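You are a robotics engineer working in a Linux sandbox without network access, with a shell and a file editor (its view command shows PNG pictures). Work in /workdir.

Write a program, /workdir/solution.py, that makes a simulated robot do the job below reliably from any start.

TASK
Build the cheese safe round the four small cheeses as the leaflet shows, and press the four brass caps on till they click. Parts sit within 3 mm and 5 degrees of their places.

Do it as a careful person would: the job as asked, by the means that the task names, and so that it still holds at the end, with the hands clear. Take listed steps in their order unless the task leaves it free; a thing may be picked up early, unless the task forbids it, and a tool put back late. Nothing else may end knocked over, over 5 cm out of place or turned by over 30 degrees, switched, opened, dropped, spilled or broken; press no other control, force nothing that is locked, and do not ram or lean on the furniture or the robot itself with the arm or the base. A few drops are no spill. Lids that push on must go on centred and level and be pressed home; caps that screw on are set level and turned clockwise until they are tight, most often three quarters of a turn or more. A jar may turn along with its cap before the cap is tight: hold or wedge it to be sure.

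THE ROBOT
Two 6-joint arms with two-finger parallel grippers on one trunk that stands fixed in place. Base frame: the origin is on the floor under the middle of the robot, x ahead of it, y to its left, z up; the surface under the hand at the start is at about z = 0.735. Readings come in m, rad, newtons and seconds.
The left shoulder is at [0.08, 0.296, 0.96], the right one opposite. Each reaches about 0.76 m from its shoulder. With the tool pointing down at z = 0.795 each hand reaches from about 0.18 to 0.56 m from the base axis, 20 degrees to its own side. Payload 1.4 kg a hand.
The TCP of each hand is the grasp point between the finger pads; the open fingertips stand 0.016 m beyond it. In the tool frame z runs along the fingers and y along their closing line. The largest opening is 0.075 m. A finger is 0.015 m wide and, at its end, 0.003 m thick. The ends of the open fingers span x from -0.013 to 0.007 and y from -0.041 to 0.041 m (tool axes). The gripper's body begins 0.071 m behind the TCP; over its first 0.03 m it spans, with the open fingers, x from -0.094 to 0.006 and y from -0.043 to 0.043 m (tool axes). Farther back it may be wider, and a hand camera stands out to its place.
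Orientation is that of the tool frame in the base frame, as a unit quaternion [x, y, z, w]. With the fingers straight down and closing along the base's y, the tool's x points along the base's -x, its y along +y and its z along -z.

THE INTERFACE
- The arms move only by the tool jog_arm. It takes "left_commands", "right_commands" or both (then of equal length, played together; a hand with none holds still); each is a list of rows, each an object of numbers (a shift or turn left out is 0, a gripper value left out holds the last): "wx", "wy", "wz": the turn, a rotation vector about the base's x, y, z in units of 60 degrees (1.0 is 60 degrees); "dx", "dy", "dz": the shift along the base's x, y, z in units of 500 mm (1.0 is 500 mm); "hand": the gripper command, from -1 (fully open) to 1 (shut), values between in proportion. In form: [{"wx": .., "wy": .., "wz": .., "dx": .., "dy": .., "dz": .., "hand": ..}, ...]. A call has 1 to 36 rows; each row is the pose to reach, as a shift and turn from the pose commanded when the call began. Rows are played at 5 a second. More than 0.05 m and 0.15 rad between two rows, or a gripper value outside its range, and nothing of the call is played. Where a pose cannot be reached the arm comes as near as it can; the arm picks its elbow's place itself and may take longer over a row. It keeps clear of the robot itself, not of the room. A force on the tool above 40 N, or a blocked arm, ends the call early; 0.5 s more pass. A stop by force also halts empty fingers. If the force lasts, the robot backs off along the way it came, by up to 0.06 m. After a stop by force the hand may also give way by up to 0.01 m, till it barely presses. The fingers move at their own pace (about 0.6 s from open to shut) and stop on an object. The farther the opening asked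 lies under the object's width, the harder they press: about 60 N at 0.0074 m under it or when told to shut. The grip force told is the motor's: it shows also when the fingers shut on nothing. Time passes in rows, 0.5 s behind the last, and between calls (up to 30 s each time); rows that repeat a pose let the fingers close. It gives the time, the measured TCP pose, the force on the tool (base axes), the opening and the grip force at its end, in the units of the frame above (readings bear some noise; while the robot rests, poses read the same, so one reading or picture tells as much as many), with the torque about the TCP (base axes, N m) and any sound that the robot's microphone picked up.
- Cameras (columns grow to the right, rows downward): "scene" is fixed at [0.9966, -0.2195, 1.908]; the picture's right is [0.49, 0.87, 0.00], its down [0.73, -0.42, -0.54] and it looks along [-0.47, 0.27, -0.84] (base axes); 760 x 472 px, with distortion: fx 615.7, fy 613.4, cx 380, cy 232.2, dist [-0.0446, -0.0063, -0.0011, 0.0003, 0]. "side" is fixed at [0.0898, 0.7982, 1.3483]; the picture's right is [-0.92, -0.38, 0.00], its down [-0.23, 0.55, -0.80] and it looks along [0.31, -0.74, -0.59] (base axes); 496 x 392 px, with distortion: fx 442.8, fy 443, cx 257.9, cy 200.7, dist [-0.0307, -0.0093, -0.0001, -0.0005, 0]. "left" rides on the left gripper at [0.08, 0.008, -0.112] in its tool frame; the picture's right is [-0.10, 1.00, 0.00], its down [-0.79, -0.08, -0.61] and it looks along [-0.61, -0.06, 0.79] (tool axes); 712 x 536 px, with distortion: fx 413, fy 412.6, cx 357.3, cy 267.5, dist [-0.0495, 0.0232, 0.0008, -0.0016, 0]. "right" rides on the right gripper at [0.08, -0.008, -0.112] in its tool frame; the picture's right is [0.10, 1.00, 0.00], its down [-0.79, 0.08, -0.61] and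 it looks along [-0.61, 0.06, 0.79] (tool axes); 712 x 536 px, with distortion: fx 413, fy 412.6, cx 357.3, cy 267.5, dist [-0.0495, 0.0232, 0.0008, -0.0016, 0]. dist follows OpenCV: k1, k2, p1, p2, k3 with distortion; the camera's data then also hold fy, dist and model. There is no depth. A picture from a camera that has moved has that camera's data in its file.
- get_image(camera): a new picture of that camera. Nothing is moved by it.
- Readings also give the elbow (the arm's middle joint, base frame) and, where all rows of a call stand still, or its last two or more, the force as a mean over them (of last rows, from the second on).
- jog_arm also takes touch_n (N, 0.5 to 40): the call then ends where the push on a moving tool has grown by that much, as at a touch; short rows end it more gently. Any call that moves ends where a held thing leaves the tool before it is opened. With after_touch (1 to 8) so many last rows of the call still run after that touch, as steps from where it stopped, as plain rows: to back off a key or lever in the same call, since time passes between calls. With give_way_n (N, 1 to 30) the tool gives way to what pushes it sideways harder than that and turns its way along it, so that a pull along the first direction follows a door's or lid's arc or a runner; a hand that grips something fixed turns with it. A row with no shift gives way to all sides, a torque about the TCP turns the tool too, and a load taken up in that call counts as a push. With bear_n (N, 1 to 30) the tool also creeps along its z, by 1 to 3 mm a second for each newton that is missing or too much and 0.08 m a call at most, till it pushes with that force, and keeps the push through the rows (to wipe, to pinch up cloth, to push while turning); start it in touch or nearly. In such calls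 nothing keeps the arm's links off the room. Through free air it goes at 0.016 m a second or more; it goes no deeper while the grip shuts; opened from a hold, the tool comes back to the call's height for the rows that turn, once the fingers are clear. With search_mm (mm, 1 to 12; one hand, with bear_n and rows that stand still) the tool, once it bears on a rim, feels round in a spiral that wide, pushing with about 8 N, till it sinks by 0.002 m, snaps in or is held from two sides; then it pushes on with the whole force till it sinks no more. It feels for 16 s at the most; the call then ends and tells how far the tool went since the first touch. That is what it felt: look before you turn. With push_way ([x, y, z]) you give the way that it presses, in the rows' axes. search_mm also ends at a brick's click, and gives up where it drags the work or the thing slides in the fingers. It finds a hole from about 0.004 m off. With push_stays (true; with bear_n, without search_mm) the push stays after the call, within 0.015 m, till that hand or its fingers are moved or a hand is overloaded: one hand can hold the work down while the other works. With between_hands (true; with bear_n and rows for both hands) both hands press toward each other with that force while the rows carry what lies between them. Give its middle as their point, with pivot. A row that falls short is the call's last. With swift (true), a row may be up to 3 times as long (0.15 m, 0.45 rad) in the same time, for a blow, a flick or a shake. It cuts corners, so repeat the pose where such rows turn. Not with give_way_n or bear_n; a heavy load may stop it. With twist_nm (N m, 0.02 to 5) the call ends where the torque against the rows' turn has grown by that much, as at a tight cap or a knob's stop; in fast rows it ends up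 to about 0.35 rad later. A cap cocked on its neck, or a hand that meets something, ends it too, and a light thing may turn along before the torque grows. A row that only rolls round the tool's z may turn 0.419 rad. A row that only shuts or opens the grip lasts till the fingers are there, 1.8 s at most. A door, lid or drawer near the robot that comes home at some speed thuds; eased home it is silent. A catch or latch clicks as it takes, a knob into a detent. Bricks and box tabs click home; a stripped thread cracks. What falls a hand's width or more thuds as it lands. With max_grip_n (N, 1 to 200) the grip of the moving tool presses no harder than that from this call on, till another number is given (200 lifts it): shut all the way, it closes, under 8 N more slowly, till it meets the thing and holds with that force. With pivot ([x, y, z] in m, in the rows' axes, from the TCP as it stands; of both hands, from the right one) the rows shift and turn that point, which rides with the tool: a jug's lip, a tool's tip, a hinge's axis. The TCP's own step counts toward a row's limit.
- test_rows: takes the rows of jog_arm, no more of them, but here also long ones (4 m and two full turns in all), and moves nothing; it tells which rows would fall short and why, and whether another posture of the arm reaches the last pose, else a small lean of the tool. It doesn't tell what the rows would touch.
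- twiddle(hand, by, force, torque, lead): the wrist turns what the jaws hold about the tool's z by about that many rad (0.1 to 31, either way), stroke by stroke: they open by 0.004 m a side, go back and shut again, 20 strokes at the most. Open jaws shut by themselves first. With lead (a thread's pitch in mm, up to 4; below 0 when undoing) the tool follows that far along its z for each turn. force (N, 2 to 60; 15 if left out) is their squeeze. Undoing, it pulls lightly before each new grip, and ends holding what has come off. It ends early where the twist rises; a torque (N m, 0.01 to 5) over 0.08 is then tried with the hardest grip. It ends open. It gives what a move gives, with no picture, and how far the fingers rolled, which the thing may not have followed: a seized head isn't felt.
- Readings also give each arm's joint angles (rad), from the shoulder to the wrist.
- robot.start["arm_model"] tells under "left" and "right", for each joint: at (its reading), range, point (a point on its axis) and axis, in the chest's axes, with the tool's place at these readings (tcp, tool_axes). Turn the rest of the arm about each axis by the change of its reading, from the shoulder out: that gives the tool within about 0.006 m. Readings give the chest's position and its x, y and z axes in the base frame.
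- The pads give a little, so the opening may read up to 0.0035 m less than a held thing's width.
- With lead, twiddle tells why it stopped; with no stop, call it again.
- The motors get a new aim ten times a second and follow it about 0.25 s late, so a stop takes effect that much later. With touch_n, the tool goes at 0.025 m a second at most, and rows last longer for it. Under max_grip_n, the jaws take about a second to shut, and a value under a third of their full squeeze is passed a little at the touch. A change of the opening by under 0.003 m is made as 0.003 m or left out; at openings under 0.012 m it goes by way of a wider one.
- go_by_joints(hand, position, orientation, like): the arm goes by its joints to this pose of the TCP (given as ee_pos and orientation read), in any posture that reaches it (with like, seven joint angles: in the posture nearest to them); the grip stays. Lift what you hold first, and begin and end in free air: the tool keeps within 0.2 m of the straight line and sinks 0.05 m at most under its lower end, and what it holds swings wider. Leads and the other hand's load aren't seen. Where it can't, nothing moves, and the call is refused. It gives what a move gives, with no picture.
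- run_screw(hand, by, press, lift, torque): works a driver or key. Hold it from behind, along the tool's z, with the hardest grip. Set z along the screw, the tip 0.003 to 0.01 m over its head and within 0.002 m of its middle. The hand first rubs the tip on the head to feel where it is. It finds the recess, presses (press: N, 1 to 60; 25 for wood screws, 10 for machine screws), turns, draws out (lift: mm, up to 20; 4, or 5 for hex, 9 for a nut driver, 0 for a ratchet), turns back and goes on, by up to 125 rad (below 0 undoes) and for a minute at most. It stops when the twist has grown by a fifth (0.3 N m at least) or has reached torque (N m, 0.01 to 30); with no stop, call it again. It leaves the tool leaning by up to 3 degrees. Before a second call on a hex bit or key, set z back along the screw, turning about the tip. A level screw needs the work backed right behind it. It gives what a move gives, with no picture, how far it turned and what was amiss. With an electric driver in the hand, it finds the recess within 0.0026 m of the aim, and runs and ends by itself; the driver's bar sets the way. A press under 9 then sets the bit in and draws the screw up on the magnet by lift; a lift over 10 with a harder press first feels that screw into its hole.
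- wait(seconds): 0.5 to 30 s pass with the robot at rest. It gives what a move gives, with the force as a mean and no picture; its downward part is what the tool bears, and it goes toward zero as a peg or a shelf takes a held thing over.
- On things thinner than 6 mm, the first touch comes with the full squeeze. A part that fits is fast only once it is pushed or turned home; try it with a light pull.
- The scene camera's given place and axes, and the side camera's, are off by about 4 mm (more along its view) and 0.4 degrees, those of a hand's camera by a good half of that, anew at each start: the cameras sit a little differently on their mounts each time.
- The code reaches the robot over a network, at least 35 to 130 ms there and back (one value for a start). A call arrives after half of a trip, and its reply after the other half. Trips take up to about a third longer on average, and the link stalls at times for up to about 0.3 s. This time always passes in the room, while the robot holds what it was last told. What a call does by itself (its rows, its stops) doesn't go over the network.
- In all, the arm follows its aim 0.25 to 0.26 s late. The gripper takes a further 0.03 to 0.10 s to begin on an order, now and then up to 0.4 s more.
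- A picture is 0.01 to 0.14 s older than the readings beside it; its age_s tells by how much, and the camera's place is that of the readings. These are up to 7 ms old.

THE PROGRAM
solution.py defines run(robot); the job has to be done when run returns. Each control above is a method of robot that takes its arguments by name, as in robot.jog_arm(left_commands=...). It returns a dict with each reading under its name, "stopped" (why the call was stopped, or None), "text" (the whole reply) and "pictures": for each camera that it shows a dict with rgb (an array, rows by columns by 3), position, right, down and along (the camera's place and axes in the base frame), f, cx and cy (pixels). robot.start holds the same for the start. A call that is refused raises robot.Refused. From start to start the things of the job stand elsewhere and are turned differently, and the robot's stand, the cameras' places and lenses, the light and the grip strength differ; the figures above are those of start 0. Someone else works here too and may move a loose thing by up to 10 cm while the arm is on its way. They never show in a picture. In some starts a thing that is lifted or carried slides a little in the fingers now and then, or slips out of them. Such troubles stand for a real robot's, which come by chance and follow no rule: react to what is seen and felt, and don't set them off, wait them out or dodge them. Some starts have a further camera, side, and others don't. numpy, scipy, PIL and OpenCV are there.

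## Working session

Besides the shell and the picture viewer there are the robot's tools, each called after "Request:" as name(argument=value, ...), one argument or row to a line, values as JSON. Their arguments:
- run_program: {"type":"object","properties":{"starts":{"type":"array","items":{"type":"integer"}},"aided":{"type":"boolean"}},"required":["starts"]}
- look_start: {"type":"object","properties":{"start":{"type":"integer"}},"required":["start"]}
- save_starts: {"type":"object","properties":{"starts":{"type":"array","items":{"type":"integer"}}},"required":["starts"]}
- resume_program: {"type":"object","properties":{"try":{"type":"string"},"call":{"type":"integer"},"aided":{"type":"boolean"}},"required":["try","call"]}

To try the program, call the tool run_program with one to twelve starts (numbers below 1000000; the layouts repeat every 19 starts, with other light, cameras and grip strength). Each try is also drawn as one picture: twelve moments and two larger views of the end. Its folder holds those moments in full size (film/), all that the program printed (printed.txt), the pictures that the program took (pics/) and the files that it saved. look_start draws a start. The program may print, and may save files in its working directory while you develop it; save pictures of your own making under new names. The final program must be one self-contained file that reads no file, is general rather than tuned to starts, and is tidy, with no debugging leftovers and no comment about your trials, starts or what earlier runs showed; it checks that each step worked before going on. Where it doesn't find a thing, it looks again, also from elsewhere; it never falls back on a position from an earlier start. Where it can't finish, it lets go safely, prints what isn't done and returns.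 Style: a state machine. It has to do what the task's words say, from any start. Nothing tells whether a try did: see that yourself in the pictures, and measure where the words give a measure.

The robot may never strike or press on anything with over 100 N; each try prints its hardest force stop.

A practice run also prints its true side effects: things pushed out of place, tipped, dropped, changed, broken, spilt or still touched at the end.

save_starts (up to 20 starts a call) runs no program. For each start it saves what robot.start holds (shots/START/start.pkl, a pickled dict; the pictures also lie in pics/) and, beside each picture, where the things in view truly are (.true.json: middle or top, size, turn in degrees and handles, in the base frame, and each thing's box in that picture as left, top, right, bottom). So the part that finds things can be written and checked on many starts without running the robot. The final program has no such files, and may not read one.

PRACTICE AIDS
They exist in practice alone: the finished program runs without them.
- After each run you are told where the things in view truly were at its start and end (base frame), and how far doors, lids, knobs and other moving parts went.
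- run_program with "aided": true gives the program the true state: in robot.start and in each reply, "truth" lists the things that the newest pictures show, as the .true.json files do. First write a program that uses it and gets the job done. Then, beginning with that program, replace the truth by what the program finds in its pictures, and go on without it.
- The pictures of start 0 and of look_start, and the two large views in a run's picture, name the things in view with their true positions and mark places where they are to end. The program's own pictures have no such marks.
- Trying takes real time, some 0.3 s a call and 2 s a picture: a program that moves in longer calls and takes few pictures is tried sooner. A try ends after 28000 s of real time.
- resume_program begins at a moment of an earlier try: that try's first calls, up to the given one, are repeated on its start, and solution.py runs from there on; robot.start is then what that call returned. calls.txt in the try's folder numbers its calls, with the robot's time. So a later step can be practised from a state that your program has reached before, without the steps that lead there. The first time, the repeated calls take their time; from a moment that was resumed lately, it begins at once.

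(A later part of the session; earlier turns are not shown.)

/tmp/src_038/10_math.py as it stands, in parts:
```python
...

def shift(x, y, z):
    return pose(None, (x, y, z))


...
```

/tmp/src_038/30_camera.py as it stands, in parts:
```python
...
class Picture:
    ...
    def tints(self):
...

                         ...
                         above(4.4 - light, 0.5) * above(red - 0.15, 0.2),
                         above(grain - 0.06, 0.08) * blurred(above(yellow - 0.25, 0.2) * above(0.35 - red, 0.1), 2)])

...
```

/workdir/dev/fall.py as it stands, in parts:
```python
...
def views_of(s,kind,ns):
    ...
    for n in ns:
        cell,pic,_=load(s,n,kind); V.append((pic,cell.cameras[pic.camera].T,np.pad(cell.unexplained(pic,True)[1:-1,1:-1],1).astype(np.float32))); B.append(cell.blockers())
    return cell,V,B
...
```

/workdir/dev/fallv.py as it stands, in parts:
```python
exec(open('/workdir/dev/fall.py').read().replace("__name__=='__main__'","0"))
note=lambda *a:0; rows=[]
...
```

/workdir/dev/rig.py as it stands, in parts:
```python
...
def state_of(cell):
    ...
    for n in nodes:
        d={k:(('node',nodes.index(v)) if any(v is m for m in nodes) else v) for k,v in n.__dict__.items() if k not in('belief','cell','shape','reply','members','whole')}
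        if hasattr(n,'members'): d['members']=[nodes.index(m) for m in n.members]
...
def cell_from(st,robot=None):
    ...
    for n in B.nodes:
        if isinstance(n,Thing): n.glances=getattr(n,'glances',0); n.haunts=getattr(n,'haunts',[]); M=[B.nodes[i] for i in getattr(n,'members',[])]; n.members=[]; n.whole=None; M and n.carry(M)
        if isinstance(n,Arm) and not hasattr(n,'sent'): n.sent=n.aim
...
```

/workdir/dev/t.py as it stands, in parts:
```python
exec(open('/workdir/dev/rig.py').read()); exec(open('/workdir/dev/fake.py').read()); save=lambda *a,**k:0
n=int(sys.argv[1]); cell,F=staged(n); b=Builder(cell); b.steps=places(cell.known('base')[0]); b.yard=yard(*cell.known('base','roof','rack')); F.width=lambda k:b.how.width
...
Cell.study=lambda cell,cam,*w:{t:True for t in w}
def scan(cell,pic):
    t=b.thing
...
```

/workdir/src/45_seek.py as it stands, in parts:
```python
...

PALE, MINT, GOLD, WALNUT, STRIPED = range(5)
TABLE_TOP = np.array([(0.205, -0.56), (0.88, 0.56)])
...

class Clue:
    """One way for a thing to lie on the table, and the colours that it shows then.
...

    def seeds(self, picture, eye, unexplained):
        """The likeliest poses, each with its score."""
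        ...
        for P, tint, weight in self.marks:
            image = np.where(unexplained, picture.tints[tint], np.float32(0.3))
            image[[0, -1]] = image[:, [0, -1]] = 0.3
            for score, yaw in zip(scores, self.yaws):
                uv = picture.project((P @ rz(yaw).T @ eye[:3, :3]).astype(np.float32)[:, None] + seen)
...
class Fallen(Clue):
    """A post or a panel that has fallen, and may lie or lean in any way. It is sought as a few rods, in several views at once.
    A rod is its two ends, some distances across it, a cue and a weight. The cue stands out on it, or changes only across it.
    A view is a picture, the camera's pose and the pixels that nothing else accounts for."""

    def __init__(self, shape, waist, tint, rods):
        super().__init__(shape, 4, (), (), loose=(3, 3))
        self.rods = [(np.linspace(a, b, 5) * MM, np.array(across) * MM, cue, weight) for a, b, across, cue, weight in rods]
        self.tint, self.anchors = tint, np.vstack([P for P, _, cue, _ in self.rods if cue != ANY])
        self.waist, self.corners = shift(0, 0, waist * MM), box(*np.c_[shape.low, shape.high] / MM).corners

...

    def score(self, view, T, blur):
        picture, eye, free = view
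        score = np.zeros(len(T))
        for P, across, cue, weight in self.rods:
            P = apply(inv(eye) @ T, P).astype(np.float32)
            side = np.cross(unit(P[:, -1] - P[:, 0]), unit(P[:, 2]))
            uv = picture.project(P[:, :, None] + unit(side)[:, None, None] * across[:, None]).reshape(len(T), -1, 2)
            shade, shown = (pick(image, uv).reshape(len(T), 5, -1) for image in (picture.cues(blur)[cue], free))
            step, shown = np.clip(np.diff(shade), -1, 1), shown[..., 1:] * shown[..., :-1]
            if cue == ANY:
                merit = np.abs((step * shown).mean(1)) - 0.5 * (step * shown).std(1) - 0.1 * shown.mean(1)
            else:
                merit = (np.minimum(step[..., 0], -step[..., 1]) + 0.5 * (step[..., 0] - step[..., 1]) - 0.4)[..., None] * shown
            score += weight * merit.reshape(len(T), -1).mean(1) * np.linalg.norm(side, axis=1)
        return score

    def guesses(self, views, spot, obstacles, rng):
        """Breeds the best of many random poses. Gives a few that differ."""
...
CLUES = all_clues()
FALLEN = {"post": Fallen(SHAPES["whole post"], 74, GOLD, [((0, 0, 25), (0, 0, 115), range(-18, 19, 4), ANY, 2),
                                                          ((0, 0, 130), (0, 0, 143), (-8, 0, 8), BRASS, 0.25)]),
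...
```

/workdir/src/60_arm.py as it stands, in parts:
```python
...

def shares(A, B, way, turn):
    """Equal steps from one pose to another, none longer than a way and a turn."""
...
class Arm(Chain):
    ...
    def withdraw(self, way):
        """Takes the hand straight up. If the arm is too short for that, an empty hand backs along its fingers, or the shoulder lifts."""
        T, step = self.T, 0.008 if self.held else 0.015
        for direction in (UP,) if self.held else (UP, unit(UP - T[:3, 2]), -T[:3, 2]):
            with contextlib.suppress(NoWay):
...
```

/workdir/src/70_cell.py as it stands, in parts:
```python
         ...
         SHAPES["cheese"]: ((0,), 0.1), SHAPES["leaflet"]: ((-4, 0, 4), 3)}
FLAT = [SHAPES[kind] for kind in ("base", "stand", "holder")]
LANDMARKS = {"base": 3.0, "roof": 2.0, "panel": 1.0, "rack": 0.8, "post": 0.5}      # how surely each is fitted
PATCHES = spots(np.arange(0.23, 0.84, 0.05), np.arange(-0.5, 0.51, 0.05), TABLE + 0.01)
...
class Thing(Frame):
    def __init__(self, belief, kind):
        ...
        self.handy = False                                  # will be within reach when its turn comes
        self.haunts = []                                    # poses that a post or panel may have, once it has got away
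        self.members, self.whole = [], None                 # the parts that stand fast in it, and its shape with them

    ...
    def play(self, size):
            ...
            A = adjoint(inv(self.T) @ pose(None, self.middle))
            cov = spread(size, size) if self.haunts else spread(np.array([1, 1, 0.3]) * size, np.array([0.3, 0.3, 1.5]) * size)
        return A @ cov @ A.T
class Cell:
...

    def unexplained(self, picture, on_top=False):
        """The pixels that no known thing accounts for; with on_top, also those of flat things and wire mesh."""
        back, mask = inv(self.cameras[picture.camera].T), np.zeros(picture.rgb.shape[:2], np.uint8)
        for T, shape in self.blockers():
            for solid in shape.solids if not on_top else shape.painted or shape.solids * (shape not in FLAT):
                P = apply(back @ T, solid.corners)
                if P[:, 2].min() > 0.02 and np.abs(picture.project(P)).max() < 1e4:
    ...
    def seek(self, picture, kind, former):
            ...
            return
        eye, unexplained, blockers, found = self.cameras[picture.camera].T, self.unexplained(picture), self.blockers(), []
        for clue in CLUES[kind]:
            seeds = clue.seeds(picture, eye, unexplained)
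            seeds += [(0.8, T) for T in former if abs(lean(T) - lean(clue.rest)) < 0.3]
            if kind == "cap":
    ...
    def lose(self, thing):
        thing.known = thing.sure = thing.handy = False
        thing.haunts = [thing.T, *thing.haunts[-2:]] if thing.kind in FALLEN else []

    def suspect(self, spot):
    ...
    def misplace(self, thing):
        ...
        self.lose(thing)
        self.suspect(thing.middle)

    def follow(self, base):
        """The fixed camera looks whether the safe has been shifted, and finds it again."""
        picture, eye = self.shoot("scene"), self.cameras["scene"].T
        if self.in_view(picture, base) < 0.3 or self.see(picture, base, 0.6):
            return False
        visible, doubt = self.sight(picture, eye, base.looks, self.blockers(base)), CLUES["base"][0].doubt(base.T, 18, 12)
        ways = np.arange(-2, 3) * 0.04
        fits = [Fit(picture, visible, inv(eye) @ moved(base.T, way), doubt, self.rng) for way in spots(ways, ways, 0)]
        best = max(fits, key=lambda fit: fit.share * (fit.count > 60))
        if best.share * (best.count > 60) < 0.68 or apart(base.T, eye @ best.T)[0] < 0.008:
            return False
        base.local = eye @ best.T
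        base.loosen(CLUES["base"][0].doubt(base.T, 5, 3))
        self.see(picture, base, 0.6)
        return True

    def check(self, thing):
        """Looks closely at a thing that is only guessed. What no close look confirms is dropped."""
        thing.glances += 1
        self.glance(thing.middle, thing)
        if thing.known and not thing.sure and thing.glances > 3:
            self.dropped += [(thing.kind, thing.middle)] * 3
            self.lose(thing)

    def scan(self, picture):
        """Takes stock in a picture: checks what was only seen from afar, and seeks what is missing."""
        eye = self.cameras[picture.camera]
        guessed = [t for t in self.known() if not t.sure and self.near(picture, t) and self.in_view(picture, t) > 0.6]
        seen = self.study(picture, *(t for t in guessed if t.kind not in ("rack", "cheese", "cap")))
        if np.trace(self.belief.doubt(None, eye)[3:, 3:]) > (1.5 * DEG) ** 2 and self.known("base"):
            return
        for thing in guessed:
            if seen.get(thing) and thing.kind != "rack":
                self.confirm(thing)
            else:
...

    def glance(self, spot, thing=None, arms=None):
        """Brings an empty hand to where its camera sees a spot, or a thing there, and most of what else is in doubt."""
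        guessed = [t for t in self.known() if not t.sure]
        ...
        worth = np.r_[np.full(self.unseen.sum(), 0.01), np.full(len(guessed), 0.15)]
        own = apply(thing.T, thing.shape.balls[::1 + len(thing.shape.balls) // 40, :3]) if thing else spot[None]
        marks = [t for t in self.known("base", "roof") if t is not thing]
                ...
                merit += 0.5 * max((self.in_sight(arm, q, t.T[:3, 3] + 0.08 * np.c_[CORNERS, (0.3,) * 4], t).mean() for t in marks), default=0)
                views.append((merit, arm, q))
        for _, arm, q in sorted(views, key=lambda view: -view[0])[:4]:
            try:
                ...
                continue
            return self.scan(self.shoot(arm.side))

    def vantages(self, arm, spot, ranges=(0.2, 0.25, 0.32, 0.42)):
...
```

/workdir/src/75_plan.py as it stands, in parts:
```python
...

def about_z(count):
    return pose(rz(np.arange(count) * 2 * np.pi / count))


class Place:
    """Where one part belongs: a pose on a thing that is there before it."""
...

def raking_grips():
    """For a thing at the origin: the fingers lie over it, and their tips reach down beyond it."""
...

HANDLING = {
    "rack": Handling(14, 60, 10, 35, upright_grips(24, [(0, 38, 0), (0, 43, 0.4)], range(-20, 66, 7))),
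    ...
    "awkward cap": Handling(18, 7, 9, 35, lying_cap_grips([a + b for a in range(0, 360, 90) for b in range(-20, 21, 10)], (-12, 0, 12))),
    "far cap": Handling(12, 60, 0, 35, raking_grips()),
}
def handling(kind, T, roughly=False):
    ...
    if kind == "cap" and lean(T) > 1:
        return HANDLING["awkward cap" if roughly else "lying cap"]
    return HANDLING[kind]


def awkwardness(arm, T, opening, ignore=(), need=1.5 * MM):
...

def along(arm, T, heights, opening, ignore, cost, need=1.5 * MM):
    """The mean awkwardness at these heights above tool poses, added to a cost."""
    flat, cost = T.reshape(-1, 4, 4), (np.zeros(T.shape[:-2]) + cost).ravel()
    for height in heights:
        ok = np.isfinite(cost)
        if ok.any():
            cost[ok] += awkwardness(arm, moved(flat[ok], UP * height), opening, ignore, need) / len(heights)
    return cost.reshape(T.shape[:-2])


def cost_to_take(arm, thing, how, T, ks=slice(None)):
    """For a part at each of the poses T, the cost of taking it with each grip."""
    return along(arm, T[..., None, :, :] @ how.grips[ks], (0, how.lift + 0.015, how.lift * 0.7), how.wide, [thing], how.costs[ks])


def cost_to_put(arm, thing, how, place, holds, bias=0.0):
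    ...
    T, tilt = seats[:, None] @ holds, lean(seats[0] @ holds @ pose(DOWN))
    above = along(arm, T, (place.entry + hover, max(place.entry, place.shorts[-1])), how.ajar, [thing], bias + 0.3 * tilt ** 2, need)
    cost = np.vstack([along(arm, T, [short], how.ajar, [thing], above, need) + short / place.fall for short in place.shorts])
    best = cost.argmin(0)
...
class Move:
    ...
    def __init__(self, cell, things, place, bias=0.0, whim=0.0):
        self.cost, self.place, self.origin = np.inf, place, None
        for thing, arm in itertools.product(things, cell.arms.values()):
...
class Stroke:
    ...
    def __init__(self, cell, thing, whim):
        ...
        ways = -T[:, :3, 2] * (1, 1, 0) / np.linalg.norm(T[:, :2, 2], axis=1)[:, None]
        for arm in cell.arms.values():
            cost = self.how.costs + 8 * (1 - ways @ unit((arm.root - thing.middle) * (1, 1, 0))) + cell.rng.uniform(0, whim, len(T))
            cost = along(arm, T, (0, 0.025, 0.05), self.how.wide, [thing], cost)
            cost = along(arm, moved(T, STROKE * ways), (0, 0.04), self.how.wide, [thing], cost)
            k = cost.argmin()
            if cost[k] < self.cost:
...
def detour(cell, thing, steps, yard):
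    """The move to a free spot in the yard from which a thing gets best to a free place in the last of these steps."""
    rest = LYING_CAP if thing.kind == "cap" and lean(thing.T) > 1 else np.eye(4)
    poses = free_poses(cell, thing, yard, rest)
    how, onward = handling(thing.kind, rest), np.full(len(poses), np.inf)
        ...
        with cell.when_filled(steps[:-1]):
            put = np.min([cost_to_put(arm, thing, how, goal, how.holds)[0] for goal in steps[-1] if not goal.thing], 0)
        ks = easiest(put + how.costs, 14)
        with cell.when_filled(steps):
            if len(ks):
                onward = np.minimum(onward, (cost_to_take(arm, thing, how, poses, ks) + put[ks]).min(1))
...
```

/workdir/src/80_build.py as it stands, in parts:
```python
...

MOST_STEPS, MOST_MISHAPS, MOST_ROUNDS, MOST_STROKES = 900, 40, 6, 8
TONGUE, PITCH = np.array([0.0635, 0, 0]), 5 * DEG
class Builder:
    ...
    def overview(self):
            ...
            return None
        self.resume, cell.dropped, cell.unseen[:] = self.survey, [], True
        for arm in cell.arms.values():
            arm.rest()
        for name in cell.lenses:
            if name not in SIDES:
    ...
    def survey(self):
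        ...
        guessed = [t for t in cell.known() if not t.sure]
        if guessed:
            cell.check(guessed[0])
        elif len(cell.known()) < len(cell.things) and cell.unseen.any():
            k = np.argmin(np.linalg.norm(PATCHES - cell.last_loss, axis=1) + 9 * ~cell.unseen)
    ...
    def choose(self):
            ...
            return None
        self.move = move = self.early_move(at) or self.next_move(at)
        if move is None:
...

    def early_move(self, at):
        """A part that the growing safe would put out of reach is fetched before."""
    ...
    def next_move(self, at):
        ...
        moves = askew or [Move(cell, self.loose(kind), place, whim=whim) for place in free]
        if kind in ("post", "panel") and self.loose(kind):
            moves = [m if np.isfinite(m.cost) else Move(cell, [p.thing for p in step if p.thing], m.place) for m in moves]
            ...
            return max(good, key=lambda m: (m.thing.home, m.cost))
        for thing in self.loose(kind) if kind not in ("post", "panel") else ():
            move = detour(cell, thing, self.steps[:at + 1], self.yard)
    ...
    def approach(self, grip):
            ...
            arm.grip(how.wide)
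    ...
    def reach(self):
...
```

```bash
cd /workdir && cat > /tmp/e4.py <<'EOF'
exec(open('dev/ed.py').read())
sub('30_camera.py',('''above(0.35 - red, 0.1), 2)])''','''above(0.35 - red, 0.1), 2),
                         above(yellow - 0.48, 0.3) * above(red - 0.03, 0.1)])'''))
sub('45_seek.py',('PALE, MINT, GOLD, WALNUT, STRIPED = range(5)','PALE, MINT, GOLD, WALNUT, STRIPED, OAK = range(6)'),
('''    A rod is its two ends, some distances across it, a cue and a weight. The cue stands out on it, or changes only across it.
''','''    A rod is its two ends, the way that it faces, its width, the cue in which it stands out (below zero, sinks in) and a weight.
'''),
('''        self.rods = [(np.linspace(a, b, 5) * MM, np.array(across) * MM, cue, weight) for a, b, across, cue, weight in rods]
        self.tint, self.anchors = tint, np.vstack([P for P, _, cue, _ in self.rods if cue != ANY])
''','''        self.rods = [(np.linspace(a, b, 6) * MM, np.array(facing), width * MM, *rest) for a, b, facing, width, *rest in rods]
        self.tint, self.anchors = tint, np.vstack([rod[0] for rod in self.rods])
'''))
block('45_seek.py','    def score(self, view','    def guesses','''    def score(self, view, T, blur):
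        picture, eye, free = view
        score, tint, T = np.zeros(len(T)), picture.tints[self.tint], (inv(eye) @ T).astype(np.float32)
        for P, facing, width, cue, weight in self.rods:
            P = apply(T, P.astype(np.float32))
            side = np.cross(unit(P[:, -1] - P[:, 0]), unit(P[:, 2]))
            worth = np.linalg.norm(side, axis=1) * (np.clip(-3 * (T[:, :3, :3] @ facing * unit(P[:, 2])).sum(1) - 0.6, 0, 1) if facing.any() else 1)
            left, middle, right = (picture.project(P + k * width * unit(side)[:, None]) for k in (-1, 0, 1))
            a, b = (np.clip(np.sign(cue) * (pick(picture.cues(blur)[abs(cue)], middle) - pick(picture.cues(blur)[abs(cue)], uv)), -1, 1) for uv in (left, right))
            own = pick(tint, middle) if cue > 0 else pick(tint, left) * pick(tint, right)
            score += weight * worth * ((own * (np.minimum(a, b) + 0.25 * (a + b) + 0.1) - 0.25) * pick(free, middle)).mean(1)
        return score

''')
block('45_seek.py','FALLEN = ',None,'''FALLEN = {"post": Fallen(SHAPES["whole post"], 74, OAK, [((0, 0, 129), (0, 0, 144), (0, 0, 0), 8, BRASS, 0.3)] + [
              ((9 * x, 9 * y, 22), (9 * x, 9 * y, 118), (x, y, 0), 6.5, -LIGHT, 1) for x, y in ((1, 0), (0, 1), (-1, 0), (0, -1))]),
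          "panel": Fallen(SHAPES["panel"], 54.5, MINT, [(*ends, (0, 0, 0), 13, GREEN, 0.3) for s in (1, -1) for ends in (
              ((54 * s, 0, 19), (54 * s, 0, 90)), ((-38, 0, 54.5 + 48 * s), (38, 0, 54.5 + 48 * s)))])}
''')
sub('70_cell.py',
('''    def unexplained(self, picture, on_top=False):
        """The pixels that no known thing accounts for; with on_top, also those of flat things and wire mesh."""
''','''    def unexplained(self, picture, but=()):
        """The pixels that no known thing accounts for, but for things of some kinds."""
'''),
('''            for solid in shape.solids if not on_top else shape.painted or shape.solids * (shape not in FLAT):
''','''            for solid in () if shape in map(SHAPES.get, but) else but and shape.painted or shape.solids:
'''),('FLAT = [SHAPES[kind] for kind in ("base", "stand", "holder")]\n',''))
sub('/workdir/dev/fall.py',("cell.unexplained(pic,True)","cell.unexplained(pic,('base','stand','holder','post' if kind=='panel' else 'panel'))"))
EOF
python3 /tmp/e4.py
(OMP_NUM_THREADS=1 python3 dev/fall.py post > /tmp/fp.txt 2>&1 &  OMP_NUM_THREADS=1 python3 dev/fall.py panel > /tmp/fq.txt 2>&1; wait); cat /tmp/fp.txt /tmp/fq.txt
```

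```text
103 post 49 6s
   e5 a50 (a50) sc 1.855 m0.80 n92 s0.89 n111 s0.86 n94 s0.91
   e13 a50 (a50) sc 1.595 m0.84 n72 s0.92 n99 s0.95 n79 s0.95
104 post 35 5s
   e10 a42 (a42) sc 2.237 m0.64 n141 s0.77 n127 s0.71 n45 s0.48
   e2 a37 (a37) sc 2.193 m0.79 n156 s0.87 n126 s0.90 n72 s0.79
105 post 91 6s
   e8 a92 (a88) sc 1.424 m0.75 n60 s1.00 n147 s0.65 n94 s0.97
   e165 a173 (a173) sc 1.031 m0.46 n0 s0.00 n55 s0.70 n82 s0.47
106 post 91 5s
   e270 a21 (a159) sc 0.950 m0.42 n0 s0.00 n88 s0.45 n38 s0.66
   e278 a27 (a153) sc 0.923 m0.45 n0 s0.00 n77 s0.53 n39 s0.64
107 post 91 6s
   e4 a91 (a91) sc 3.452 m0.82 n165 s0.86 n107 s0.82 n183 s0.92
   e11 a91 (a89) sc 3.007 m0.84 n162 s0.87 n107 s0.90 n178 s0.93
103 panel 24 5s
   e14 a29 (a29) sc 1.042 m0.62 n44 s0.77 n117 s0.64 n40 s0.87
   e19 a29 (a29) sc 1.041 m0.56 n44 s0.78 n117 s0.55 n36 s0.77
104 panel 75 6s
   e4 a107 (a107) sc 4.253 m0.84 n79 s0.94 n148 s0.94 n109 s0.85
   e5 a76 (a76) sc 4.196 m0.81 n85 s0.86 n108 s0.98 n147 s0.82
105 panel 94 6s
   e4 a93 (a93) sc 2.747 m0.83 n56 s1.00 n54 s0.93 n68 s0.97
   e4 a88 (a88) sc 2.722 m0.85 n76 s0.96 n50 s0.98 n90 s0.97
107 panel 28 7s
   e36 a153 (a153) sc 0.436 m0.00 n0 s0.00 n0 s0.00 n0 s0.00
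   e34 a28 (a28) sc 0.426 m0.23 n35 s0.31 n36 s0.26 n33 s0.31
```

```bash
cd /workdir && cat > /tmp/e5.py <<'EOF'
exec(open('dev/ed.py').read())
sub('45_seek.py',
('''    def __init__(self, shape, waist, tint, rods):
        super().__init__(shape, 4, (), (), loose=(3, 3))
''','''    def __init__(self, shape, rest, turns, tint, rods):
        super().__init__(shape, 4, (), (), rest, (3, 3))
        self.turns = turns          # about its middle: what the rods don't tell apart
'''),
('shift(0, 0, waist * MM), box','pose(None, shape.middle), box'),
('''Fallen(SHAPES["whole post"], 74, OAK, [((0, 0, 129), (0, 0, 144), (0, 0, 0), 8, BRASS, 0.3)] + [
              ((9 * x, 9 * y, 22), (9 * x, 9 * y, 118), (x, y, 0), 6.5, -LIGHT, 1) for x, y in ((1, 0), (0, 1), (-1, 0), (0, -1))]),
          "panel": Fallen(SHAPES["panel"], 54.5, MINT, [(*ends, (0, 0, 0), 13, GREEN, 0.3) for s in (1, -1) for ends in (
              ((54 * s, 0, 19), (54 * s, 0, 90)), ((-38, 0, 54.5 + 48 * s), (38, 0, 54.5 + 48 * s)))])}
''','''Fallen(SHAPES["whole post"], pose(ry(np.pi / 2), (0, 0, 0.011)),
                         [rz(roll * DEG) @ rx(flip) for roll in (-15, 0, 15) for flip in (0, np.pi)], OAK,
                         [((0, 0, 129), (0, 0, 144), (0, 0, 0), 8, BRASS, 0.3)]
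                         + [(9 * out + 22 * UP, 9 * out + 118 * UP, out, 6.5, -LIGHT, 1) for out in about_z(4)[:, :3, 0]]),
          "panel": Fallen(SHAPES["panel"], pose(rx(np.pi / 2), (0, 0, 0.006)), [np.eye(3)], MINT,
                          [((54 * s, 0, 19), (54 * s, 0, 90), (0, 0, 0), 13, GREEN, 0.3) for s in (1, -1)]
                          + [((-38, 0, z), (38, 0, z), (0, 0, 0), 13, GREEN, 0.3) for z in (6.5, 102.5)])}
'''))
sub('75_plan.py',('''def about_z(count):
    return pose(rz(np.arange(count) * 2 * np.pi / count))


''',''))
sub('10_math.py',('''def shift(x, y, z):''','''def about_z(count):
    return pose(rz(np.arange(count) * 2 * np.pi / count))


def shift(x, y, z):'''))
sub('70_cell.py',
('''        self.haunts = []                                    # poses that a post or panel may have, once it has got away
''','''        self.fallen, self.views = False, []                 # for a post or panel that has got away: the looks for it since
'''),
('if self.haunts else spread','if self.fallen else spread'),
('''    def unexplained(self, picture, but=()):
        """The pixels that no known thing accounts for, but for things of some kinds."""
        back, mask = inv(self.cameras[picture.camera].T), np.zeros(picture.rgb.shape[:2], np.uint8)
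        for T, shape in self.blockers():
            for solid in () if shape in map(SHAPES.get, but) else but and shape.painted or shape.solids:
                P = apply(back @ T, solid.corners)
                if P[:, 2].min() > 0.02 and np.abs(picture.project(P)).max() < 1e4:
                    cv2.fillConvexPoly(mask, cv2.convexHull(picture.project(P).astype(np.int32)), 1)
        return cv2.dilate(mask, np.ones((3, 3))) == 0

''',''),
('''        eye, unexplained, blockers, found = self.cameras[picture.camera].T, self.unexplained(picture), self.blockers(), []
        for clue in CLUES[kind]:
            seeds = clue.seeds(picture, eye, unexplained)
''','''        eye, blockers, found = self.cameras[picture.camera].T, self.blockers(), []
        free = unexplained(picture, eye, [(T, shape.solids) for T, shape in blockers])
        for clue in CLUES[kind]:
            seeds = clue.seeds(picture, eye, free)
'''),
('''        thing.haunts = [thing.T, *thing.haunts[-2:]] if thing.kind in FALLEN else []
''','''        thing.fallen, thing.views, thing.glances = thing.kind in FALLEN, [], 0
'''),
('''        self.suspect(thing.middle)

''','''        self.suspect(thing.middle)
        for other in self.known(*FALLEN) if thing.fallen else ():
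            if not other.home and np.linalg.norm(other.middle - thing.middle) < 0.2:
                other.loosen(spread(1, np.array([3, 3, 1])))

    def hunt(self, thing, haunts):
        """Looks from a new side at where a post or panel got away. Seeks it in the last few such views, also at some likely poses."""
        clue, spot, thing.glances = FALLEN[thing.kind], np.r_[thing.middle[:2], TABLE + 0.04], thing.glances + 1
        picture = self.glance(spot, shun=[eye[:3, 3] for _, eye, _ in thing.views])
        if picture:
            thing.views = thing.views[-4:] + [(picture, self.cameras[picture.camera].T, {arm: arm.q for arm in self.arms.values()})]
        if len(thing.views) < 3:
            return
        unlike = [SHAPES[kind] for kind in ("base", *ROWS, *FALLEN) if kind != thing.kind]
        scenes = [(picture, eye, self.blockers(None, postures)) for picture, eye, postures in thing.views]
        views = [(picture, eye, unexplained(picture, eye, [(T, s.painted or s.solids) for T, s in blockers if s not in unlike]))
                 for picture, eye, blockers in scenes]

        def merit(T):
            fits = [Fit(picture, self.sight(picture, eye, clue.shape, blockers), inv(eye) @ T, clue.doubt(T, 3, 3), self.rng)
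                    for picture, eye, blockers in scenes]
            return sum(fit.count * fit.share for fit in fits) / (sum(fit.count for fit in fits) + 40)

        poses = [clue.turned(T, R) for T in clue.guesses(views, spot, self.obstacles(), self.rng) for R in clue.turns]
        best, T = max([(merit(T), T) for T in poses] + [(merit(T) + 0.04, T) for T in (thing.T, *haunts)], key=lambda entry: entry[0])
        note("hunt", round(best, 2), apply(T, clue.shape.middle), round(lean(T) / DEG))
        if best > 0.72 - 0.02 * thing.glances:
            if thing.kind == "panel":       # its foot and its top look alike; it has come down on its foot
                T = min(T, clue.turned(T, rx(np.pi)), key=lambda T: np.linalg.norm((T[:3, 3] - spot)[:2]) + 2 * T[2, 3])
            T = max(T @ about_z(4 if thing.kind == "post" else 2), key=lambda T: T[2, :3] @ clue.rest[2, :3])
            thing.reset(T, clue.doubt(T, 4, 3))
            thing.known, thing.views = True, []
            self.confirm(thing)
            self.glance(thing.middle, thing)

'''),
('''    def scan(self, picture):
        """Takes stock in a picture: checks what was only seen from afar, and seeks what is missing."""''','''    def scan(self, picture, *wanted):
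        """Takes stock in a picture: checks what was only seen from afar, and seeks what is missing."""'''),
('''        seen = self.study(picture, *(t for t in guessed if t.kind not in ("rack", "cheese", "cap")))''',
'''        seen = self.study(picture, *{t: 0 for t in (*guessed, *wanted) if t.kind not in ("rack", "cheese", "cap")})'''),
('''    def glance(self, spot, thing=None, arms=None):
        """Brings an empty hand to where its camera sees a spot, or a thing there, and most of what else is in doubt."""''',
'''    def glance(self, spot, thing=None, arms=None, shun=()):
        """Brings an empty hand to where its camera sees a spot, or a thing there, and most of what else is in doubt.
        It keeps away from the places to shun. Gives the picture, if there was a way."""'''),
('''if thing else spot[None]''','''if thing else spot + hoop(40, 0) * MM'''),
('''                views.append((merit, arm, q))
''','''                merit += 12 * min((np.linalg.norm(apply(arm.frames(q)[-1], MOUNTS[arm.side][:3, 3]) - p) for p in shun), default=0)
                views.append((merit, arm, q))
'''),
('''            return self.scan(self.shoot(arm.side))
''','''            picture = self.shoot(arm.side)
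            self.scan(picture, *[thing] * bool(thing and thing.fallen))
            return picture
        return None
'''))
sub('45_seek.py',('''class Clue:''','''def unexplained(picture, eye, bodies):
    """A map of the pixels that none of some bodies covers; each is a pose and its solids."""
    mask = np.pad(np.zeros(picture.size[::-1] - 2, np.uint8), 1, constant_values=1)
    for T, solids in bodies:
        for solid in solids:
            P = apply(inv(eye) @ T, solid.corners)
            if P[:, 2].min() > 0.02 and np.abs(picture.project(P)).max() < 1e4:
                cv2.fillConvexPoly(mask, cv2.convexHull(picture.project(P).astype(np.int32)), 1)
    return 1 - cv2.dilate(mask, np.ones((3, 3))).astype(np.float32)


class Clue:'''),
('''    def seeds(self, picture, eye, unexplained):''','''    def seeds(self, picture, eye, free):'''),
('''            image = np.where(unexplained, picture.tints[tint], np.float32(0.3))
            image[[0, -1]] = image[:, [0, -1]] = 0.3
''','''            image = np.where(free > 0, picture.tints[tint], np.float32(0.3))
'''))
sub('60_arm.py',('''def shares(A''','''def way_off(T):
    """The way in which open jaws come off a part: up, as far as that leads between them, else back along the fingers."""
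    y, z = T[..., :3, 1], T[..., :3, 2]
    return unit(UP - y * y[..., 2:] - 2 * z * y[..., 2:] ** 2)


def shares(A'''),
('''        """Takes the hand straight up. If the arm is too short for that, an empty hand backs along its fingers, or the shoulder lifts."""''',
'''        """Takes the hand up and away. If the arm is too short for that, an empty hand backs along its fingers, or the shoulder lifts."""'''),
('else (UP, unit(UP - T[:3, 2]), -T[:3, 2]):','else (way_off(T), unit(UP - T[:3, 2]), -T[:3, 2]):'))
sub('75_plan.py',
('''def raking_grips():''','''def pinching_grips():
    """For a panel that lies: over its top bar, with the fingertips down on the mesh."""
    for turn, x, slant, roll in itertools.product(about_z(2), (-30, 0, 30), range(-45, 46, 15), (-90, 90)):
        T = pose(rz(slant * DEG) @ rx(np.pi / 2) @ rz(roll * DEG))
        tips = apply(T, spots((-4.5, FINGER_FRONT), 0, FINGER[0, 0]) * MM)
        hold = moved(T, np.array([x, 0, 102.5]) * MM - tips[tips[:, 1].argmin()])
        yield turn @ moved(hold, (0, -0.0015, 0)), turn @ hold, 1 + abs(x) / 30 + (slant / 30) ** 2


def both_ways(choices):
    """Each grip also with the hand rolled by half a turn."""
    for (grip, hold, cost), roll in itertools.product(choices, about_z(2)):
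        yield grip @ roll, hold @ roll, cost


def raking_grips():'''),
('''HANDLING = {''','''ALONG_POST = [(x, z, abs(z - 85) / 60 - x / 14) for x in (0, -7) for z in range(40, 116, 15)]
HANDLING = {'''),
('''    "far cap":''','''    "fallen post": Handling(22, 60, 8, 45, upright_grips(4, ALONG_POST, range(-20, 91, 10))),
    "awkward post": Handling(22, 60, 8, 45, [(grip, hold, lean(grip @ pose(DOWN @ ry(np.pi / 2))) / 9)
                                             for grip, hold, _ in both_ways(upright_grips(4, ALONG_POST, range(50, 131, 20)))]),
    "fallen panel": Handling(12, 60, 7, 45, [*upright_grips(2, [(x, 107, abs(x) / 30) for x in range(-45, 46, 15)], range(-60, 81, 10)),
                                             *pinching_grips()]),
    "far cap":'''),
('''        return HANDLING["awkward cap" if roughly else "lying cap"]
''','''        return HANDLING["awkward cap" if roughly else "lying cap"]
    if kind in FALLEN and lean(T) > 0.15:
        return HANDLING["awkward post" if roughly and kind == "post" else "fallen " + kind]
'''),
('''def along(arm, T, heights, opening, ignore, cost, need=1.5 * MM):
    """The mean awkwardness at these heights above tool poses, added to a cost."""
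    flat, cost = T.reshape(-1, 4, 4), (np.zeros(T.shape[:-2]) + cost).ravel()
    for height in heights:
        ok = np.isfinite(cost)
        if ok.any():
            cost[ok] += awkwardness(arm, moved(flat[ok], UP * height), opening, ignore, need) / len(heights)
    return cost.reshape(T.shape[:-2])
''','''def along(arm, T, ways, opening, ignore, cost, need=1.5 * MM):
    """The mean awkwardness of tool poses that are moved in each of some ways, added to a cost."""
    cost = np.zeros(T.shape[:-2]) + cost
    for way in ways:
        ok = np.isfinite(cost)
        if ok.any():
            cost[ok] += awkwardness(arm, moved(T, way)[ok], opening, ignore, need) / len(ways)
    return cost
'''),
('''    return along(arm, T[..., None, :, :] @ how.grips[ks], (0, how.lift + 0.015, how.lift * 0.7), how.wide, [thing], how.costs[ks])
''','''    T = T[..., None, :, :] @ how.grips[ks]
    return along(arm, T, (0, way_off(T) * (how.lift + 0.015), UP * how.lift * 0.7), how.wide, [thing], how.costs[ks])
'''),
('''    above = along(arm, T, (place.entry + hover, max(place.entry, place.shorts[-1])), how.ajar, [thing], bias + 0.3 * tilt ** 2, need)
    cost = np.vstack([along(arm, T, [short], how.ajar,''','''    ways = UP * (place.entry + hover), UP * max(place.entry, place.shorts[-1])
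    above = along(arm, T, ways, how.ajar, [thing], bias + 0.3 * tilt ** 2, need)
    cost = np.vstack([along(arm, T, [UP * short], how.ajar,'''),
('self.cost, self.place, self.origin = np.inf, place, None','self.cost, self.place = np.inf, place'),
('''            cost = along(arm, T, (0, 0.025, 0.05), self.how.wide, [thing], cost)
            cost = along(arm, moved(T, STROKE * ways), (0, 0.04), self.how.wide, [thing], cost)
''','''            cost = along(arm, T, (0, UP * 0.025, UP * 0.05), self.how.wide, [thing], cost)
            cost = along(arm, moved(T, STROKE * ways), (0, UP * 0.04), self.how.wide, [thing], cost)
'''),
('''    rest = LYING_CAP if thing.kind == "cap" and lean(thing.T) > 1 else np.eye(4)
''','''    rest = FALLEN[thing.kind].rest if thing.fallen else LYING_CAP if thing.kind == "cap" and lean(thing.T) > 1 else np.eye(4)
'''),
('''for goal in steps[-1] if not goal.thing], 0)''','''for goal in goals], 0)'''),
('''    for arm in cell.arms.values():
        with cell.when_filled(steps[:-1]):''','''    goals = [place for place in steps[-1] if not place.thing] + free_slots(cell, thing)
    for arm in cell.arms.values():
        with cell.when_filled(steps[:-1]):'''),
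('''        with cell.when_filled(steps):
''','''        with cell.when_filled(steps[:-1] if thing.fallen else steps):
'''))
sub('80_build.py',
('''        self.resume, cell.dropped, cell.unseen[:] = self.survey, [], True
''','''        self.resume, cell.dropped, cell.unseen[:] = self.survey, [], True
        for thing in cell.things:
            thing.glances, thing.views = 0, []
'''),
('''        if guessed:
            cell.check(guessed[0])
''','''        hunted = [t for t in cell.things if t.fallen and not t.known and t.glances < MOST_GLANCES]
        if hunted:
            cell.hunt(hunted[0], [place.seats()[0] for place in self.free(hunted[0]) + free_slots(cell, hunted[0])])
        elif guessed:
            cell.check(guessed[0])
'''),
('''        elif len(cell.known()) < len(cell.things) and cell.unseen.any():''','''        elif any(not t.known and not t.fallen for t in cell.things) and cell.unseen.any():'''),
('MOST_ROUNDS, MOST_STROKES = 900, 40, 6, 8','MOST_ROUNDS, MOST_STROKES, MOST_GLANCES = 900, 40, 6, 8, 7'),
('''    def early_move(self, at):''','''    def free(self, thing):
        return [place for place in sum(self.steps, []) if place.kind == thing.kind and not place.thing]

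    def rescue(self, at):
        """A post or panel that has fallen is taken before those that it may lean on: to a place, to a slot, or to be turned."""
        for thing in self.loose(self.steps[at][0].kind):
            for goals in (self.free(thing), free_slots(self.cell, thing)) if thing.fallen and lean(thing.T) > 0.1 else ():
                moves = [Move(self.cell, [thing], goal, whim=0.7 * self.retries) for goal in goals]
                if any(np.isfinite(move.cost) for move in moves) and self.retries % 6 < 5:
                    return min(moves, key=lambda move: move.cost)
        return None

    def early_move(self, at):'''),
('move = self.early_move(at) or self.next_move(at)','move = self.rescue(at) or self.early_move(at) or self.next_move(at)'),
('''        for thing in self.loose(kind) if kind not in ("post", "panel") else ():
''','''        for thing in (t for t in self.loose(kind) if t.fallen or kind not in FALLEN):
'''),
('''        if kind in ("post", "panel") and self.loose(kind):''','''        if kind in FALLEN and self.loose(kind):'''),
('''        arm.travel(arm.above(self.thing.T @ grip, how.lift + 0.015))
''','''        T, height = self.thing.T @ grip, how.lift + 0.015
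        arm.travel(arm.above(moved(T, (way_off(T) - UP) * height), height))
'''),
('''            thing.sure = False
            cell.scan(picture)
''','''            thing.sure = False
            cell.scan(picture)
            if not thing.known:
                cell.suspect(thing.middle)
'''),
('        cell.lose(self.thing)\n','        cell.misplace(self.thing)\n'),
('''        arm.line(moved(thing.T @ grip, UP * 0.007))''','''        arm.line(moved(thing.T @ grip, way_off(thing.T @ grip) * 0.007))'''),
('''        move.origin, self.snaps, self.fumbles = thing.T, self.cell.snaps, 0''','''        thing.fallen, self.snaps, self.fumbles = False, self.cell.snaps, 0'''),
('''        free, slots = [place for place in self.steps[self.stage()] if place.kind == thing.kind and not place.thing], free_slots(cell, thing)
        stations = [] if slots and not (self.weary and self.fumbles % 3 == 2) else [Station(free_poses(cell, thing, self.yard))]
''','''        free, slots = [place for place in self.free(thing) if place in self.steps[self.stage()]], free_slots(cell, thing)
        rests = [FALLEN[thing.kind].rest] if slots else [np.eye(4)]
        rests += [np.eye(4)] * (self.weary and self.fumbles % 3 == 2)
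        stations = [Station(free_poses(cell, thing, self.yard, rest)) for rest in rests]
'''),
('''in (free, stations, slots) if self.fumbles % 6 < 4 and not self.weary else (stations, slots, free):''','''in (free, slots, stations) if self.fumbles % 6 < 4 and not self.weary else (slots, stations, free):'''),
('''        cell.misplace(thing, self.seat())
''','''        cell.misplace(thing)
'''),
('self.resume, self.move.origin = self.inspect, self.thing.T','self.resume = self.inspect'),
('''            cell.misplace(thing, self.move.origin)
            return''','''            cell.misplace(thing)
            return'''),
('self.cell.misplace(thing, self.move.origin)','self.cell.misplace(thing)'))
sub('/workdir/dev/rig.py',("n.haunts=getattr(n,'haunts',[]);","n.fallen=getattr(n,'fallen',False); n.views=[];"),("'members','whole')","'members','whole','views')"))
sub('/workdir/dev/t.py',("def scan(cell,pic):","def scan(cell,pic,*w):"))
EOF
python3 /tmp/e5.py && OMP_NUM_THREADS=1 python3 dev/t.py 7 | tail -8
```

```text
[700] HEARD snap
[703] move cap right 3.8 [0.63 0.01 0.74] Station tilt 50 50 [ 0.37 -0.11  0.74] [-7.22  0.    2.11] 0.001
[720] move cap left 1.7 [ 0.37 -0.11  0.74] Place tilt 10 80 [0.55 0.18 0.89] [-8.86  0.   10.56] 0.005
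nopath 722 left 0.022
[774] HEARD snap
[777] == end
The cheese safe is built.
94.81865501403809 5062 [778]
```

```bash
cd /workdir && cat > dev/rescue.py <<'EOF'
exec(open('/workdir/dev/rig.py').read())
CAND=['039_start102/b0025','039_start103/b0027','039_start104/b0063','039_start106/b0025','039_start105/b0059','039_start107/b0053','038_start71/b0422']
def pick_state(robot,cand):
    def d(c):
        cell=cell_from(pickle.load(open('/workdir/runs/'+c+'.pkl','rb'))); return sum(np.abs(a.joint_reading(robot.start)-a.q).sum() for a in cell.arms.values())
    return min([c for c in cand if os.path.exists('/workdir/runs/'+c+'.pkl')],key=d)
def run(robot):
    c=pick_state(robot,CAND); b,state=load_builder(robot,c+'.pkl'); th=b.thing; b.__dict__.pop('origin',None)
    if c.startswith('039'):
        for p in b.steps[0]+b.steps[1]: p.done=True
        for t in b.cell.things: t.handy=True
    drive(b,state,stop=lambda b,s:th.home or s.__name__=='grasp' and b.thing is not th and th.known,most=7,steps=50); print(c,'home',th.home,CALLS[0])
    b.cell.look('scene')
EOF
cp dev/rescue.py solution.py; ls runs/038_start71/b04[12]*; grep -n "== recover" runs/038_start71/log.txt | head -3
```

```text
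runs/038_start71/b0411.pkl
runs/038_start71/b0414.pkl
runs/038_start71/b0421.pkl
runs/038_start71/b0422.pkl
runs/038_start71/b0424.pkl
runs/038_start71/b0426.pkl
runs/038_start71/b0428.pkl
558:[422] == recover
```

Request:
resume_program(
  try="039_start103",
  call=27,
  aided=true,
)

```text
start 103: the program ran to its end; ended at 168 s after 45 calls; force stops 0; side effects: none; picture: runs/040_start103/film.png
truly, at the start (base frame, m): marble base middle [0.497, 0.056, 0.749], turned 94.0 degrees; grooved post middle [0.568, 0.346, 0.815], turned -91.0 degrees; grooved post middle [0.567, 0.294, 0.815], turned -91.0 degrees; grooved post middle [0.565, 0.242, 0.815], turned -91.0 degrees; grooved post middle [0.564, 0.19, 0.815], turned -91.0 degrees; slatted rack middle [0.592, -0.167, 0.759], turned -100.0 degrees; small round cheese middle [0.343, 0.164, 0.756], turned -96.0 degrees; small round cheese middle [0.335, 0.094, 0.756], turned -26.0 degrees; small round cheese middle [0.363, 0.021, 0.753], turned -117.0 degrees; small round cheese middle [0.303, -0.076, 0.753], turned 149.0 degrees; mesh panel middle [0.314, 0.289, 0.794], turned -89.0 degrees; mesh panel middle [0.364, 0.29, 0.794], turned -89.0 degrees; mesh panel middle [0.414, 0.291, 0.794], turned -89.0 degrees; mesh panel middle [0.464, 0.292, 0.794], turned -89.0 degrees; green roof middle [0.399, -0.273, 0.759], turned -10.0 degrees; brass acorn cap middle [0.663, -0.016, 0.744], turned 51.0 degrees
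truly, at the end (base frame, m): marble base middle [0.497, 0.056, 0.749], turned 94.0 degrees; grooved post middle [0.568, 0.346, 0.815], turned -92.0 degrees; grooved post middle [0.422, 0.122, 0.821], turned -176.0 degrees; grooved post middle [0.565, 0.242, 0.815], turned -91.0 degrees; grooved post middle [0.564, 0.19, 0.815], turned -91.0 degrees; slatted rack middle [0.592, -0.167, 0.759], turned -100.0 degrees; small round cheese middle [0.343, 0.164, 0.756], turned -96.0 degrees; small round cheese middle [0.335, 0.094, 0.756], turned -26.0 degrees; small round cheese middle [0.363, 0.021, 0.753], turned -117.0 degrees; small round cheese middle [0.303, -0.076, 0.753], turned 149.0 degrees; mesh panel middle [0.314, 0.289, 0.794], turned -89.0 degrees; mesh panel middle [0.364, 0.29, 0.794], turned -89.0 degrees; mesh panel middle [0.414, 0.291, 0.794], turned -89.0 degrees; mesh panel middle [0.465, 0.292, 0.794], turned -89.0 degrees; green roof middle [0.399, -0.273, 0.759], turned -10.0 degrees; brass acorn cap middle [0.663, -0.016, 0.744], turned 51.0 degrees
039_start103/b0027 home True 71
```

Request:
resume_program(
  try="039_start106",
  call=25,
  aided=true,
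)

```text
start 106: the program ran to its end; ended at 138 s after 20 calls; force stops 0; side effects: none; picture: runs/041_start106/film.png
truly, at the start (base frame, m): marble base middle [0.482, 0.097, 0.749], turned -90.0 degrees; grooved post middle [0.591, 0.386, 0.815], turned -74.0 degrees; grooved post middle [0.605, 0.336, 0.815], turned -74.0 degrees; grooved post middle [0.619, 0.286, 0.815], turned -74.0 degrees; grooved post middle [0.632, 0.236, 0.815], turned -74.0 degrees; slatted rack middle [0.565, -0.095, 0.759], turned -81.0 degrees; small round cheese middle [0.339, 0.218, 0.756], turned -29.0 degrees; small round cheese middle [0.316, 0.145, 0.756], turned 153.0 degrees; small round cheese middle [0.307, 0.06, 0.756], turned 76.0 degrees; small round cheese middle [0.326, -0.009, 0.756], turned 118.0 degrees; mesh panel middle [0.333, 0.337, 0.794], turned -90.0 degrees; mesh panel middle [0.383, 0.337, 0.794], turned -90.0 degrees; mesh panel middle [0.433, 0.337, 0.794], turned -90.0 degrees; mesh panel middle [0.483, 0.337, 0.794], turned -90.0 degrees; green roof middle [0.388, -0.186, 0.759], turned -87.0 degrees; brass acorn cap middle [0.54, -0.21, 0.744], turned 87.0 degrees
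truly, at the end (base frame, m): marble base middle [0.482, 0.097, 0.749], turned -90.0 degrees; grooved post middle [0.55, 0.351, 0.767], turned 16.0 degrees; grooved post middle [0.604, 0.336, 0.815], turned -74.0 degrees; grooved post middle [0.618, 0.286, 0.815], turned -74.0 degrees; grooved post middle [0.632, 0.236, 0.815], turned -74.0 degrees; slatted rack middle [0.565, -0.095, 0.759], turned -81.0 degrees; small round cheese middle [0.339, 0.218, 0.756], turned -29.0 degrees; small round cheese middle [0.316, 0.145, 0.756], turned 153.0 degrees; small round cheese middle [0.307, 0.06, 0.756], turned 76.0 degrees; small round cheese middle [0.326, -0.009, 0.756], turned 118.0 degrees; mesh panel middle [0.333, 0.337, 0.794], turned -90.0 degrees; mesh panel middle [0.383, 0.337, 0.794], turned -90.0 degrees; mesh panel middle [0.433, 0.337, 0.794], turned -90.0 degrees; mesh panel middle [0.483, 0.337, 0.794], turned -90.0 degrees; green roof middle [0.388, -0.186, 0.759], turned -87.0 degrees; brass acorn cap middle [0.54, -0.21, 0.744], turned 87.0 degrees
039_start106/b0025 home False 44
```

Request:
resume_program(
  try="038_start71",
  call=422,
  aided=true,
)

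```text
start 71: the program ran to its end; ended at 858 s after 14 calls; force stops 0; side effects: none; picture: runs/042_start71/film.png
truly, at the start (base frame, m): marble base middle [0.42, 0.149, 0.749], turned -93.0 degrees; grooved post middle [0.534, 0.454, 0.815], turned -80.0 degrees; grooved post middle [0.544, 0.403, 0.815], turned -80.0 degrees; grooved post middle [0.553, 0.351, 0.815], turned -80.0 degrees; grooved post middle [0.563, 0.3, 0.815], turned -80.0 degrees; slatted rack middle [0.583, -0.197, 0.759], turned -8.0 degrees; small round cheese middle [0.268, 0.259, 0.756], turned -87.0 degrees; small round cheese middle [0.277, -0.035, 0.748], turned 162.0 degrees; small round cheese middle [0.516, -0.029, 0.748], turned 136.0 degrees; small round cheese middle [0.274, 0.094, 0.756], turned 136.0 degrees; mesh panel middle [0.289, 0.386, 0.794], turned -90.0 degrees; mesh panel middle [0.339, 0.386, 0.794], turned -90.0 degrees; mesh panel middle [0.389, 0.387, 0.794], turned -90.0 degrees; mesh panel middle [0.439, 0.387, 0.794], turned -90.0 degrees; green roof middle [0.329, -0.183, 0.759], turned -95.0 degrees; brass acorn cap middle [0.572, 0.243, 0.744], turned 69.0 degrees
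truly, at the end (base frame, m): marble base middle [0.42, 0.149, 0.749], turned -93.0 degrees; grooved post middle [0.346, 0.083, 0.821], turned 86.0 degrees; grooved post middle [0.486, 0.075, 0.821], turned 177.0 degrees; grooved post middle [0.494, 0.215, 0.821], turned 87.0 degrees; grooved post middle [0.354, 0.223, 0.821], turned -93.0 degrees; slatted rack middle [0.42, 0.149, 0.781], turned -4.0 degrees; small round cheese middle [0.392, 0.181, 0.78], turned -46.0 degrees; small round cheese middle [0.449, 0.117, 0.78], turned 145.0 degrees; small round cheese middle [0.388, 0.121, 0.78], turned 147.0 degrees; small round cheese middle [0.453, 0.177, 0.78], turned -150.0 degrees; mesh panel middle [0.35, 0.153, 0.817], turned 87.0 degrees; mesh panel middle [0.49, 0.145, 0.817], turned -93.0 degrees; mesh panel middle [0.465, 0.37, 0.762], turned -97.0 degrees; mesh panel middle [0.417, 0.079, 0.817], turned 176.0 degrees; green roof middle [0.329, -0.183, 0.759], turned -95.0 degrees; brass acorn cap middle [0.572, 0.243, 0.744], turned 69.0 degrees
038_start71/b0422 home False 435
```

```bash
cd /workdir; for r in runs/040* runs/041* runs/042*; do echo $r; grep -E "hunt|move |TROUBLE|reach |grasp miss|in hand|reconsider [A-Z]" $r/log.txt | cut -c1-170 | head -24; done
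```

```text
runs/040_start103
[40] hunt 0.82 [0.51 0.29 0.81] 50
[42] move post left 1.5 [0.57 0.29 0.75] Place tilt 30 20 [0.42 0.12 0.75] [ 0.  0. 85.] 0.0
[45] reach True True 1.4 0.4
[50] grasp miss [0.71 1.29 1.02] opening 21.5 60.4
[52] in hand [ 3.16 -0.21  0.15 -0.97  2.58 -0.71]
[52] reconsider Place [0.42 0.12 0.75] 1 0.0
runs/041_start106
[37] hunt 0.49 [0.74 0.58 0.78] 50
[39] hunt 0.83 [0.55 0.36 0.77] 94
[41] move post left 0.8 [0.62 0.29 0.74] Place tilt 29 30 [0.41 0.03 0.75] [  0.   0. 105.] 0.0
[44] reach True True 0.6 0.2
runs/042_start71
[430] hunt 0.86 [0.47 0.37 0.76] 86
[432] move panel left 0.2 [0.42 0.08 0.76] Place tilt 10 10 [0.43 0.22 0.76] [  0.   0. 107.] 0.0
[435] reach True True 0.3 0.3
```

```bash
cd /workdir && cat > /tmp/x2.py <<'EOF'
exec(open('/workdir/dev/rig.py').read())
class R: start=None; Refused=None
for p in sys.argv[1:]:
    b,st=load_builder(R(),p); cell=b.cell; th=[t for t in cell.things if t.fallen][0]; print(p,th.middle,th.T[:3,2],lean(th.T)/DEG)
    for rough in (False,True):
        how=handling(th.kind,th.T,rough)
        for arm in cell.arms.values():
            take=cost_to_take(arm,th,how,th.T); ks=easiest(take,100); T=th.T@how.grips
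            print(' ',rough,arm.side,'ik',(arm.joints_for(T,2)[1]>.05).sum(),'take',np.isfinite(take).sum(),take.min().round(1))
            if not rough and len(ks):
                for g in sum(b.steps,[])+free_slots(cell,th):
                    if g.kind==th.kind: print('    ',type(g).__name__,g.seats()[0][:3,3],bool(g.thing),'mine',cost_to_put(arm,th,how,g,how.holds[ks])[0].min().round(1),'any',cost_to_put(arm,th,how,g,how.holds[-252:])[0].min().round(1))
    t0=time.time(); print('poses',len(free_poses(cell,th,b.yard,FALLEN[th.kind].rest))); m=detour(cell,th,b.steps[:b.stage()+1],b.yard); print('detour',m.cost,time.time()-t0)
EOF
OMP_NUM_THREADS=1 python3 /tmp/x2.py 041_start106/b0041.pkl 042_start71/b0432.pkl
```

```text
041_start106/b0041.pkl [0.55 0.36 0.77] [-0.79 -0.61 -0.01] 90.81653403041615
  False left ik 29 take 0 inf
  False right ik 0 take 0 inf
  True left ik 32 take 0 inf
  True right ik 0 take 0 inf
poses 0
detour inf 3.1060268878936768
042_start71/b0432.pkl [0.47 0.37 0.76] [ 0.99 -0.13  0.01] 89.4775661161014
  False left ik 16 take 8 1.1
     Place [0.49 0.15 0.77] True mine inf any 1.4
     Place [0.43 0.22 0.76] False mine inf any 0.0
     Place [0.35 0.15 0.76] True mine inf any 1.0
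     Place [0.42 0.08 0.76] True mine inf any 1.0
     Slot [0.29 0.39 0.74] False mine inf any 0.0
     Slot [0.34 0.39 0.74] False mine inf any 0.0
     Slot [0.39 0.39 0.74] False mine inf any 0.0
     Slot [0.44 0.39 0.74] False mine inf any 0.0
  False right ik 0 take 0 inf
  True left ik 16 take 8 1.1
  True right ik 0 take 0 inf
poses 648
detour inf 1.6396424770355225
```

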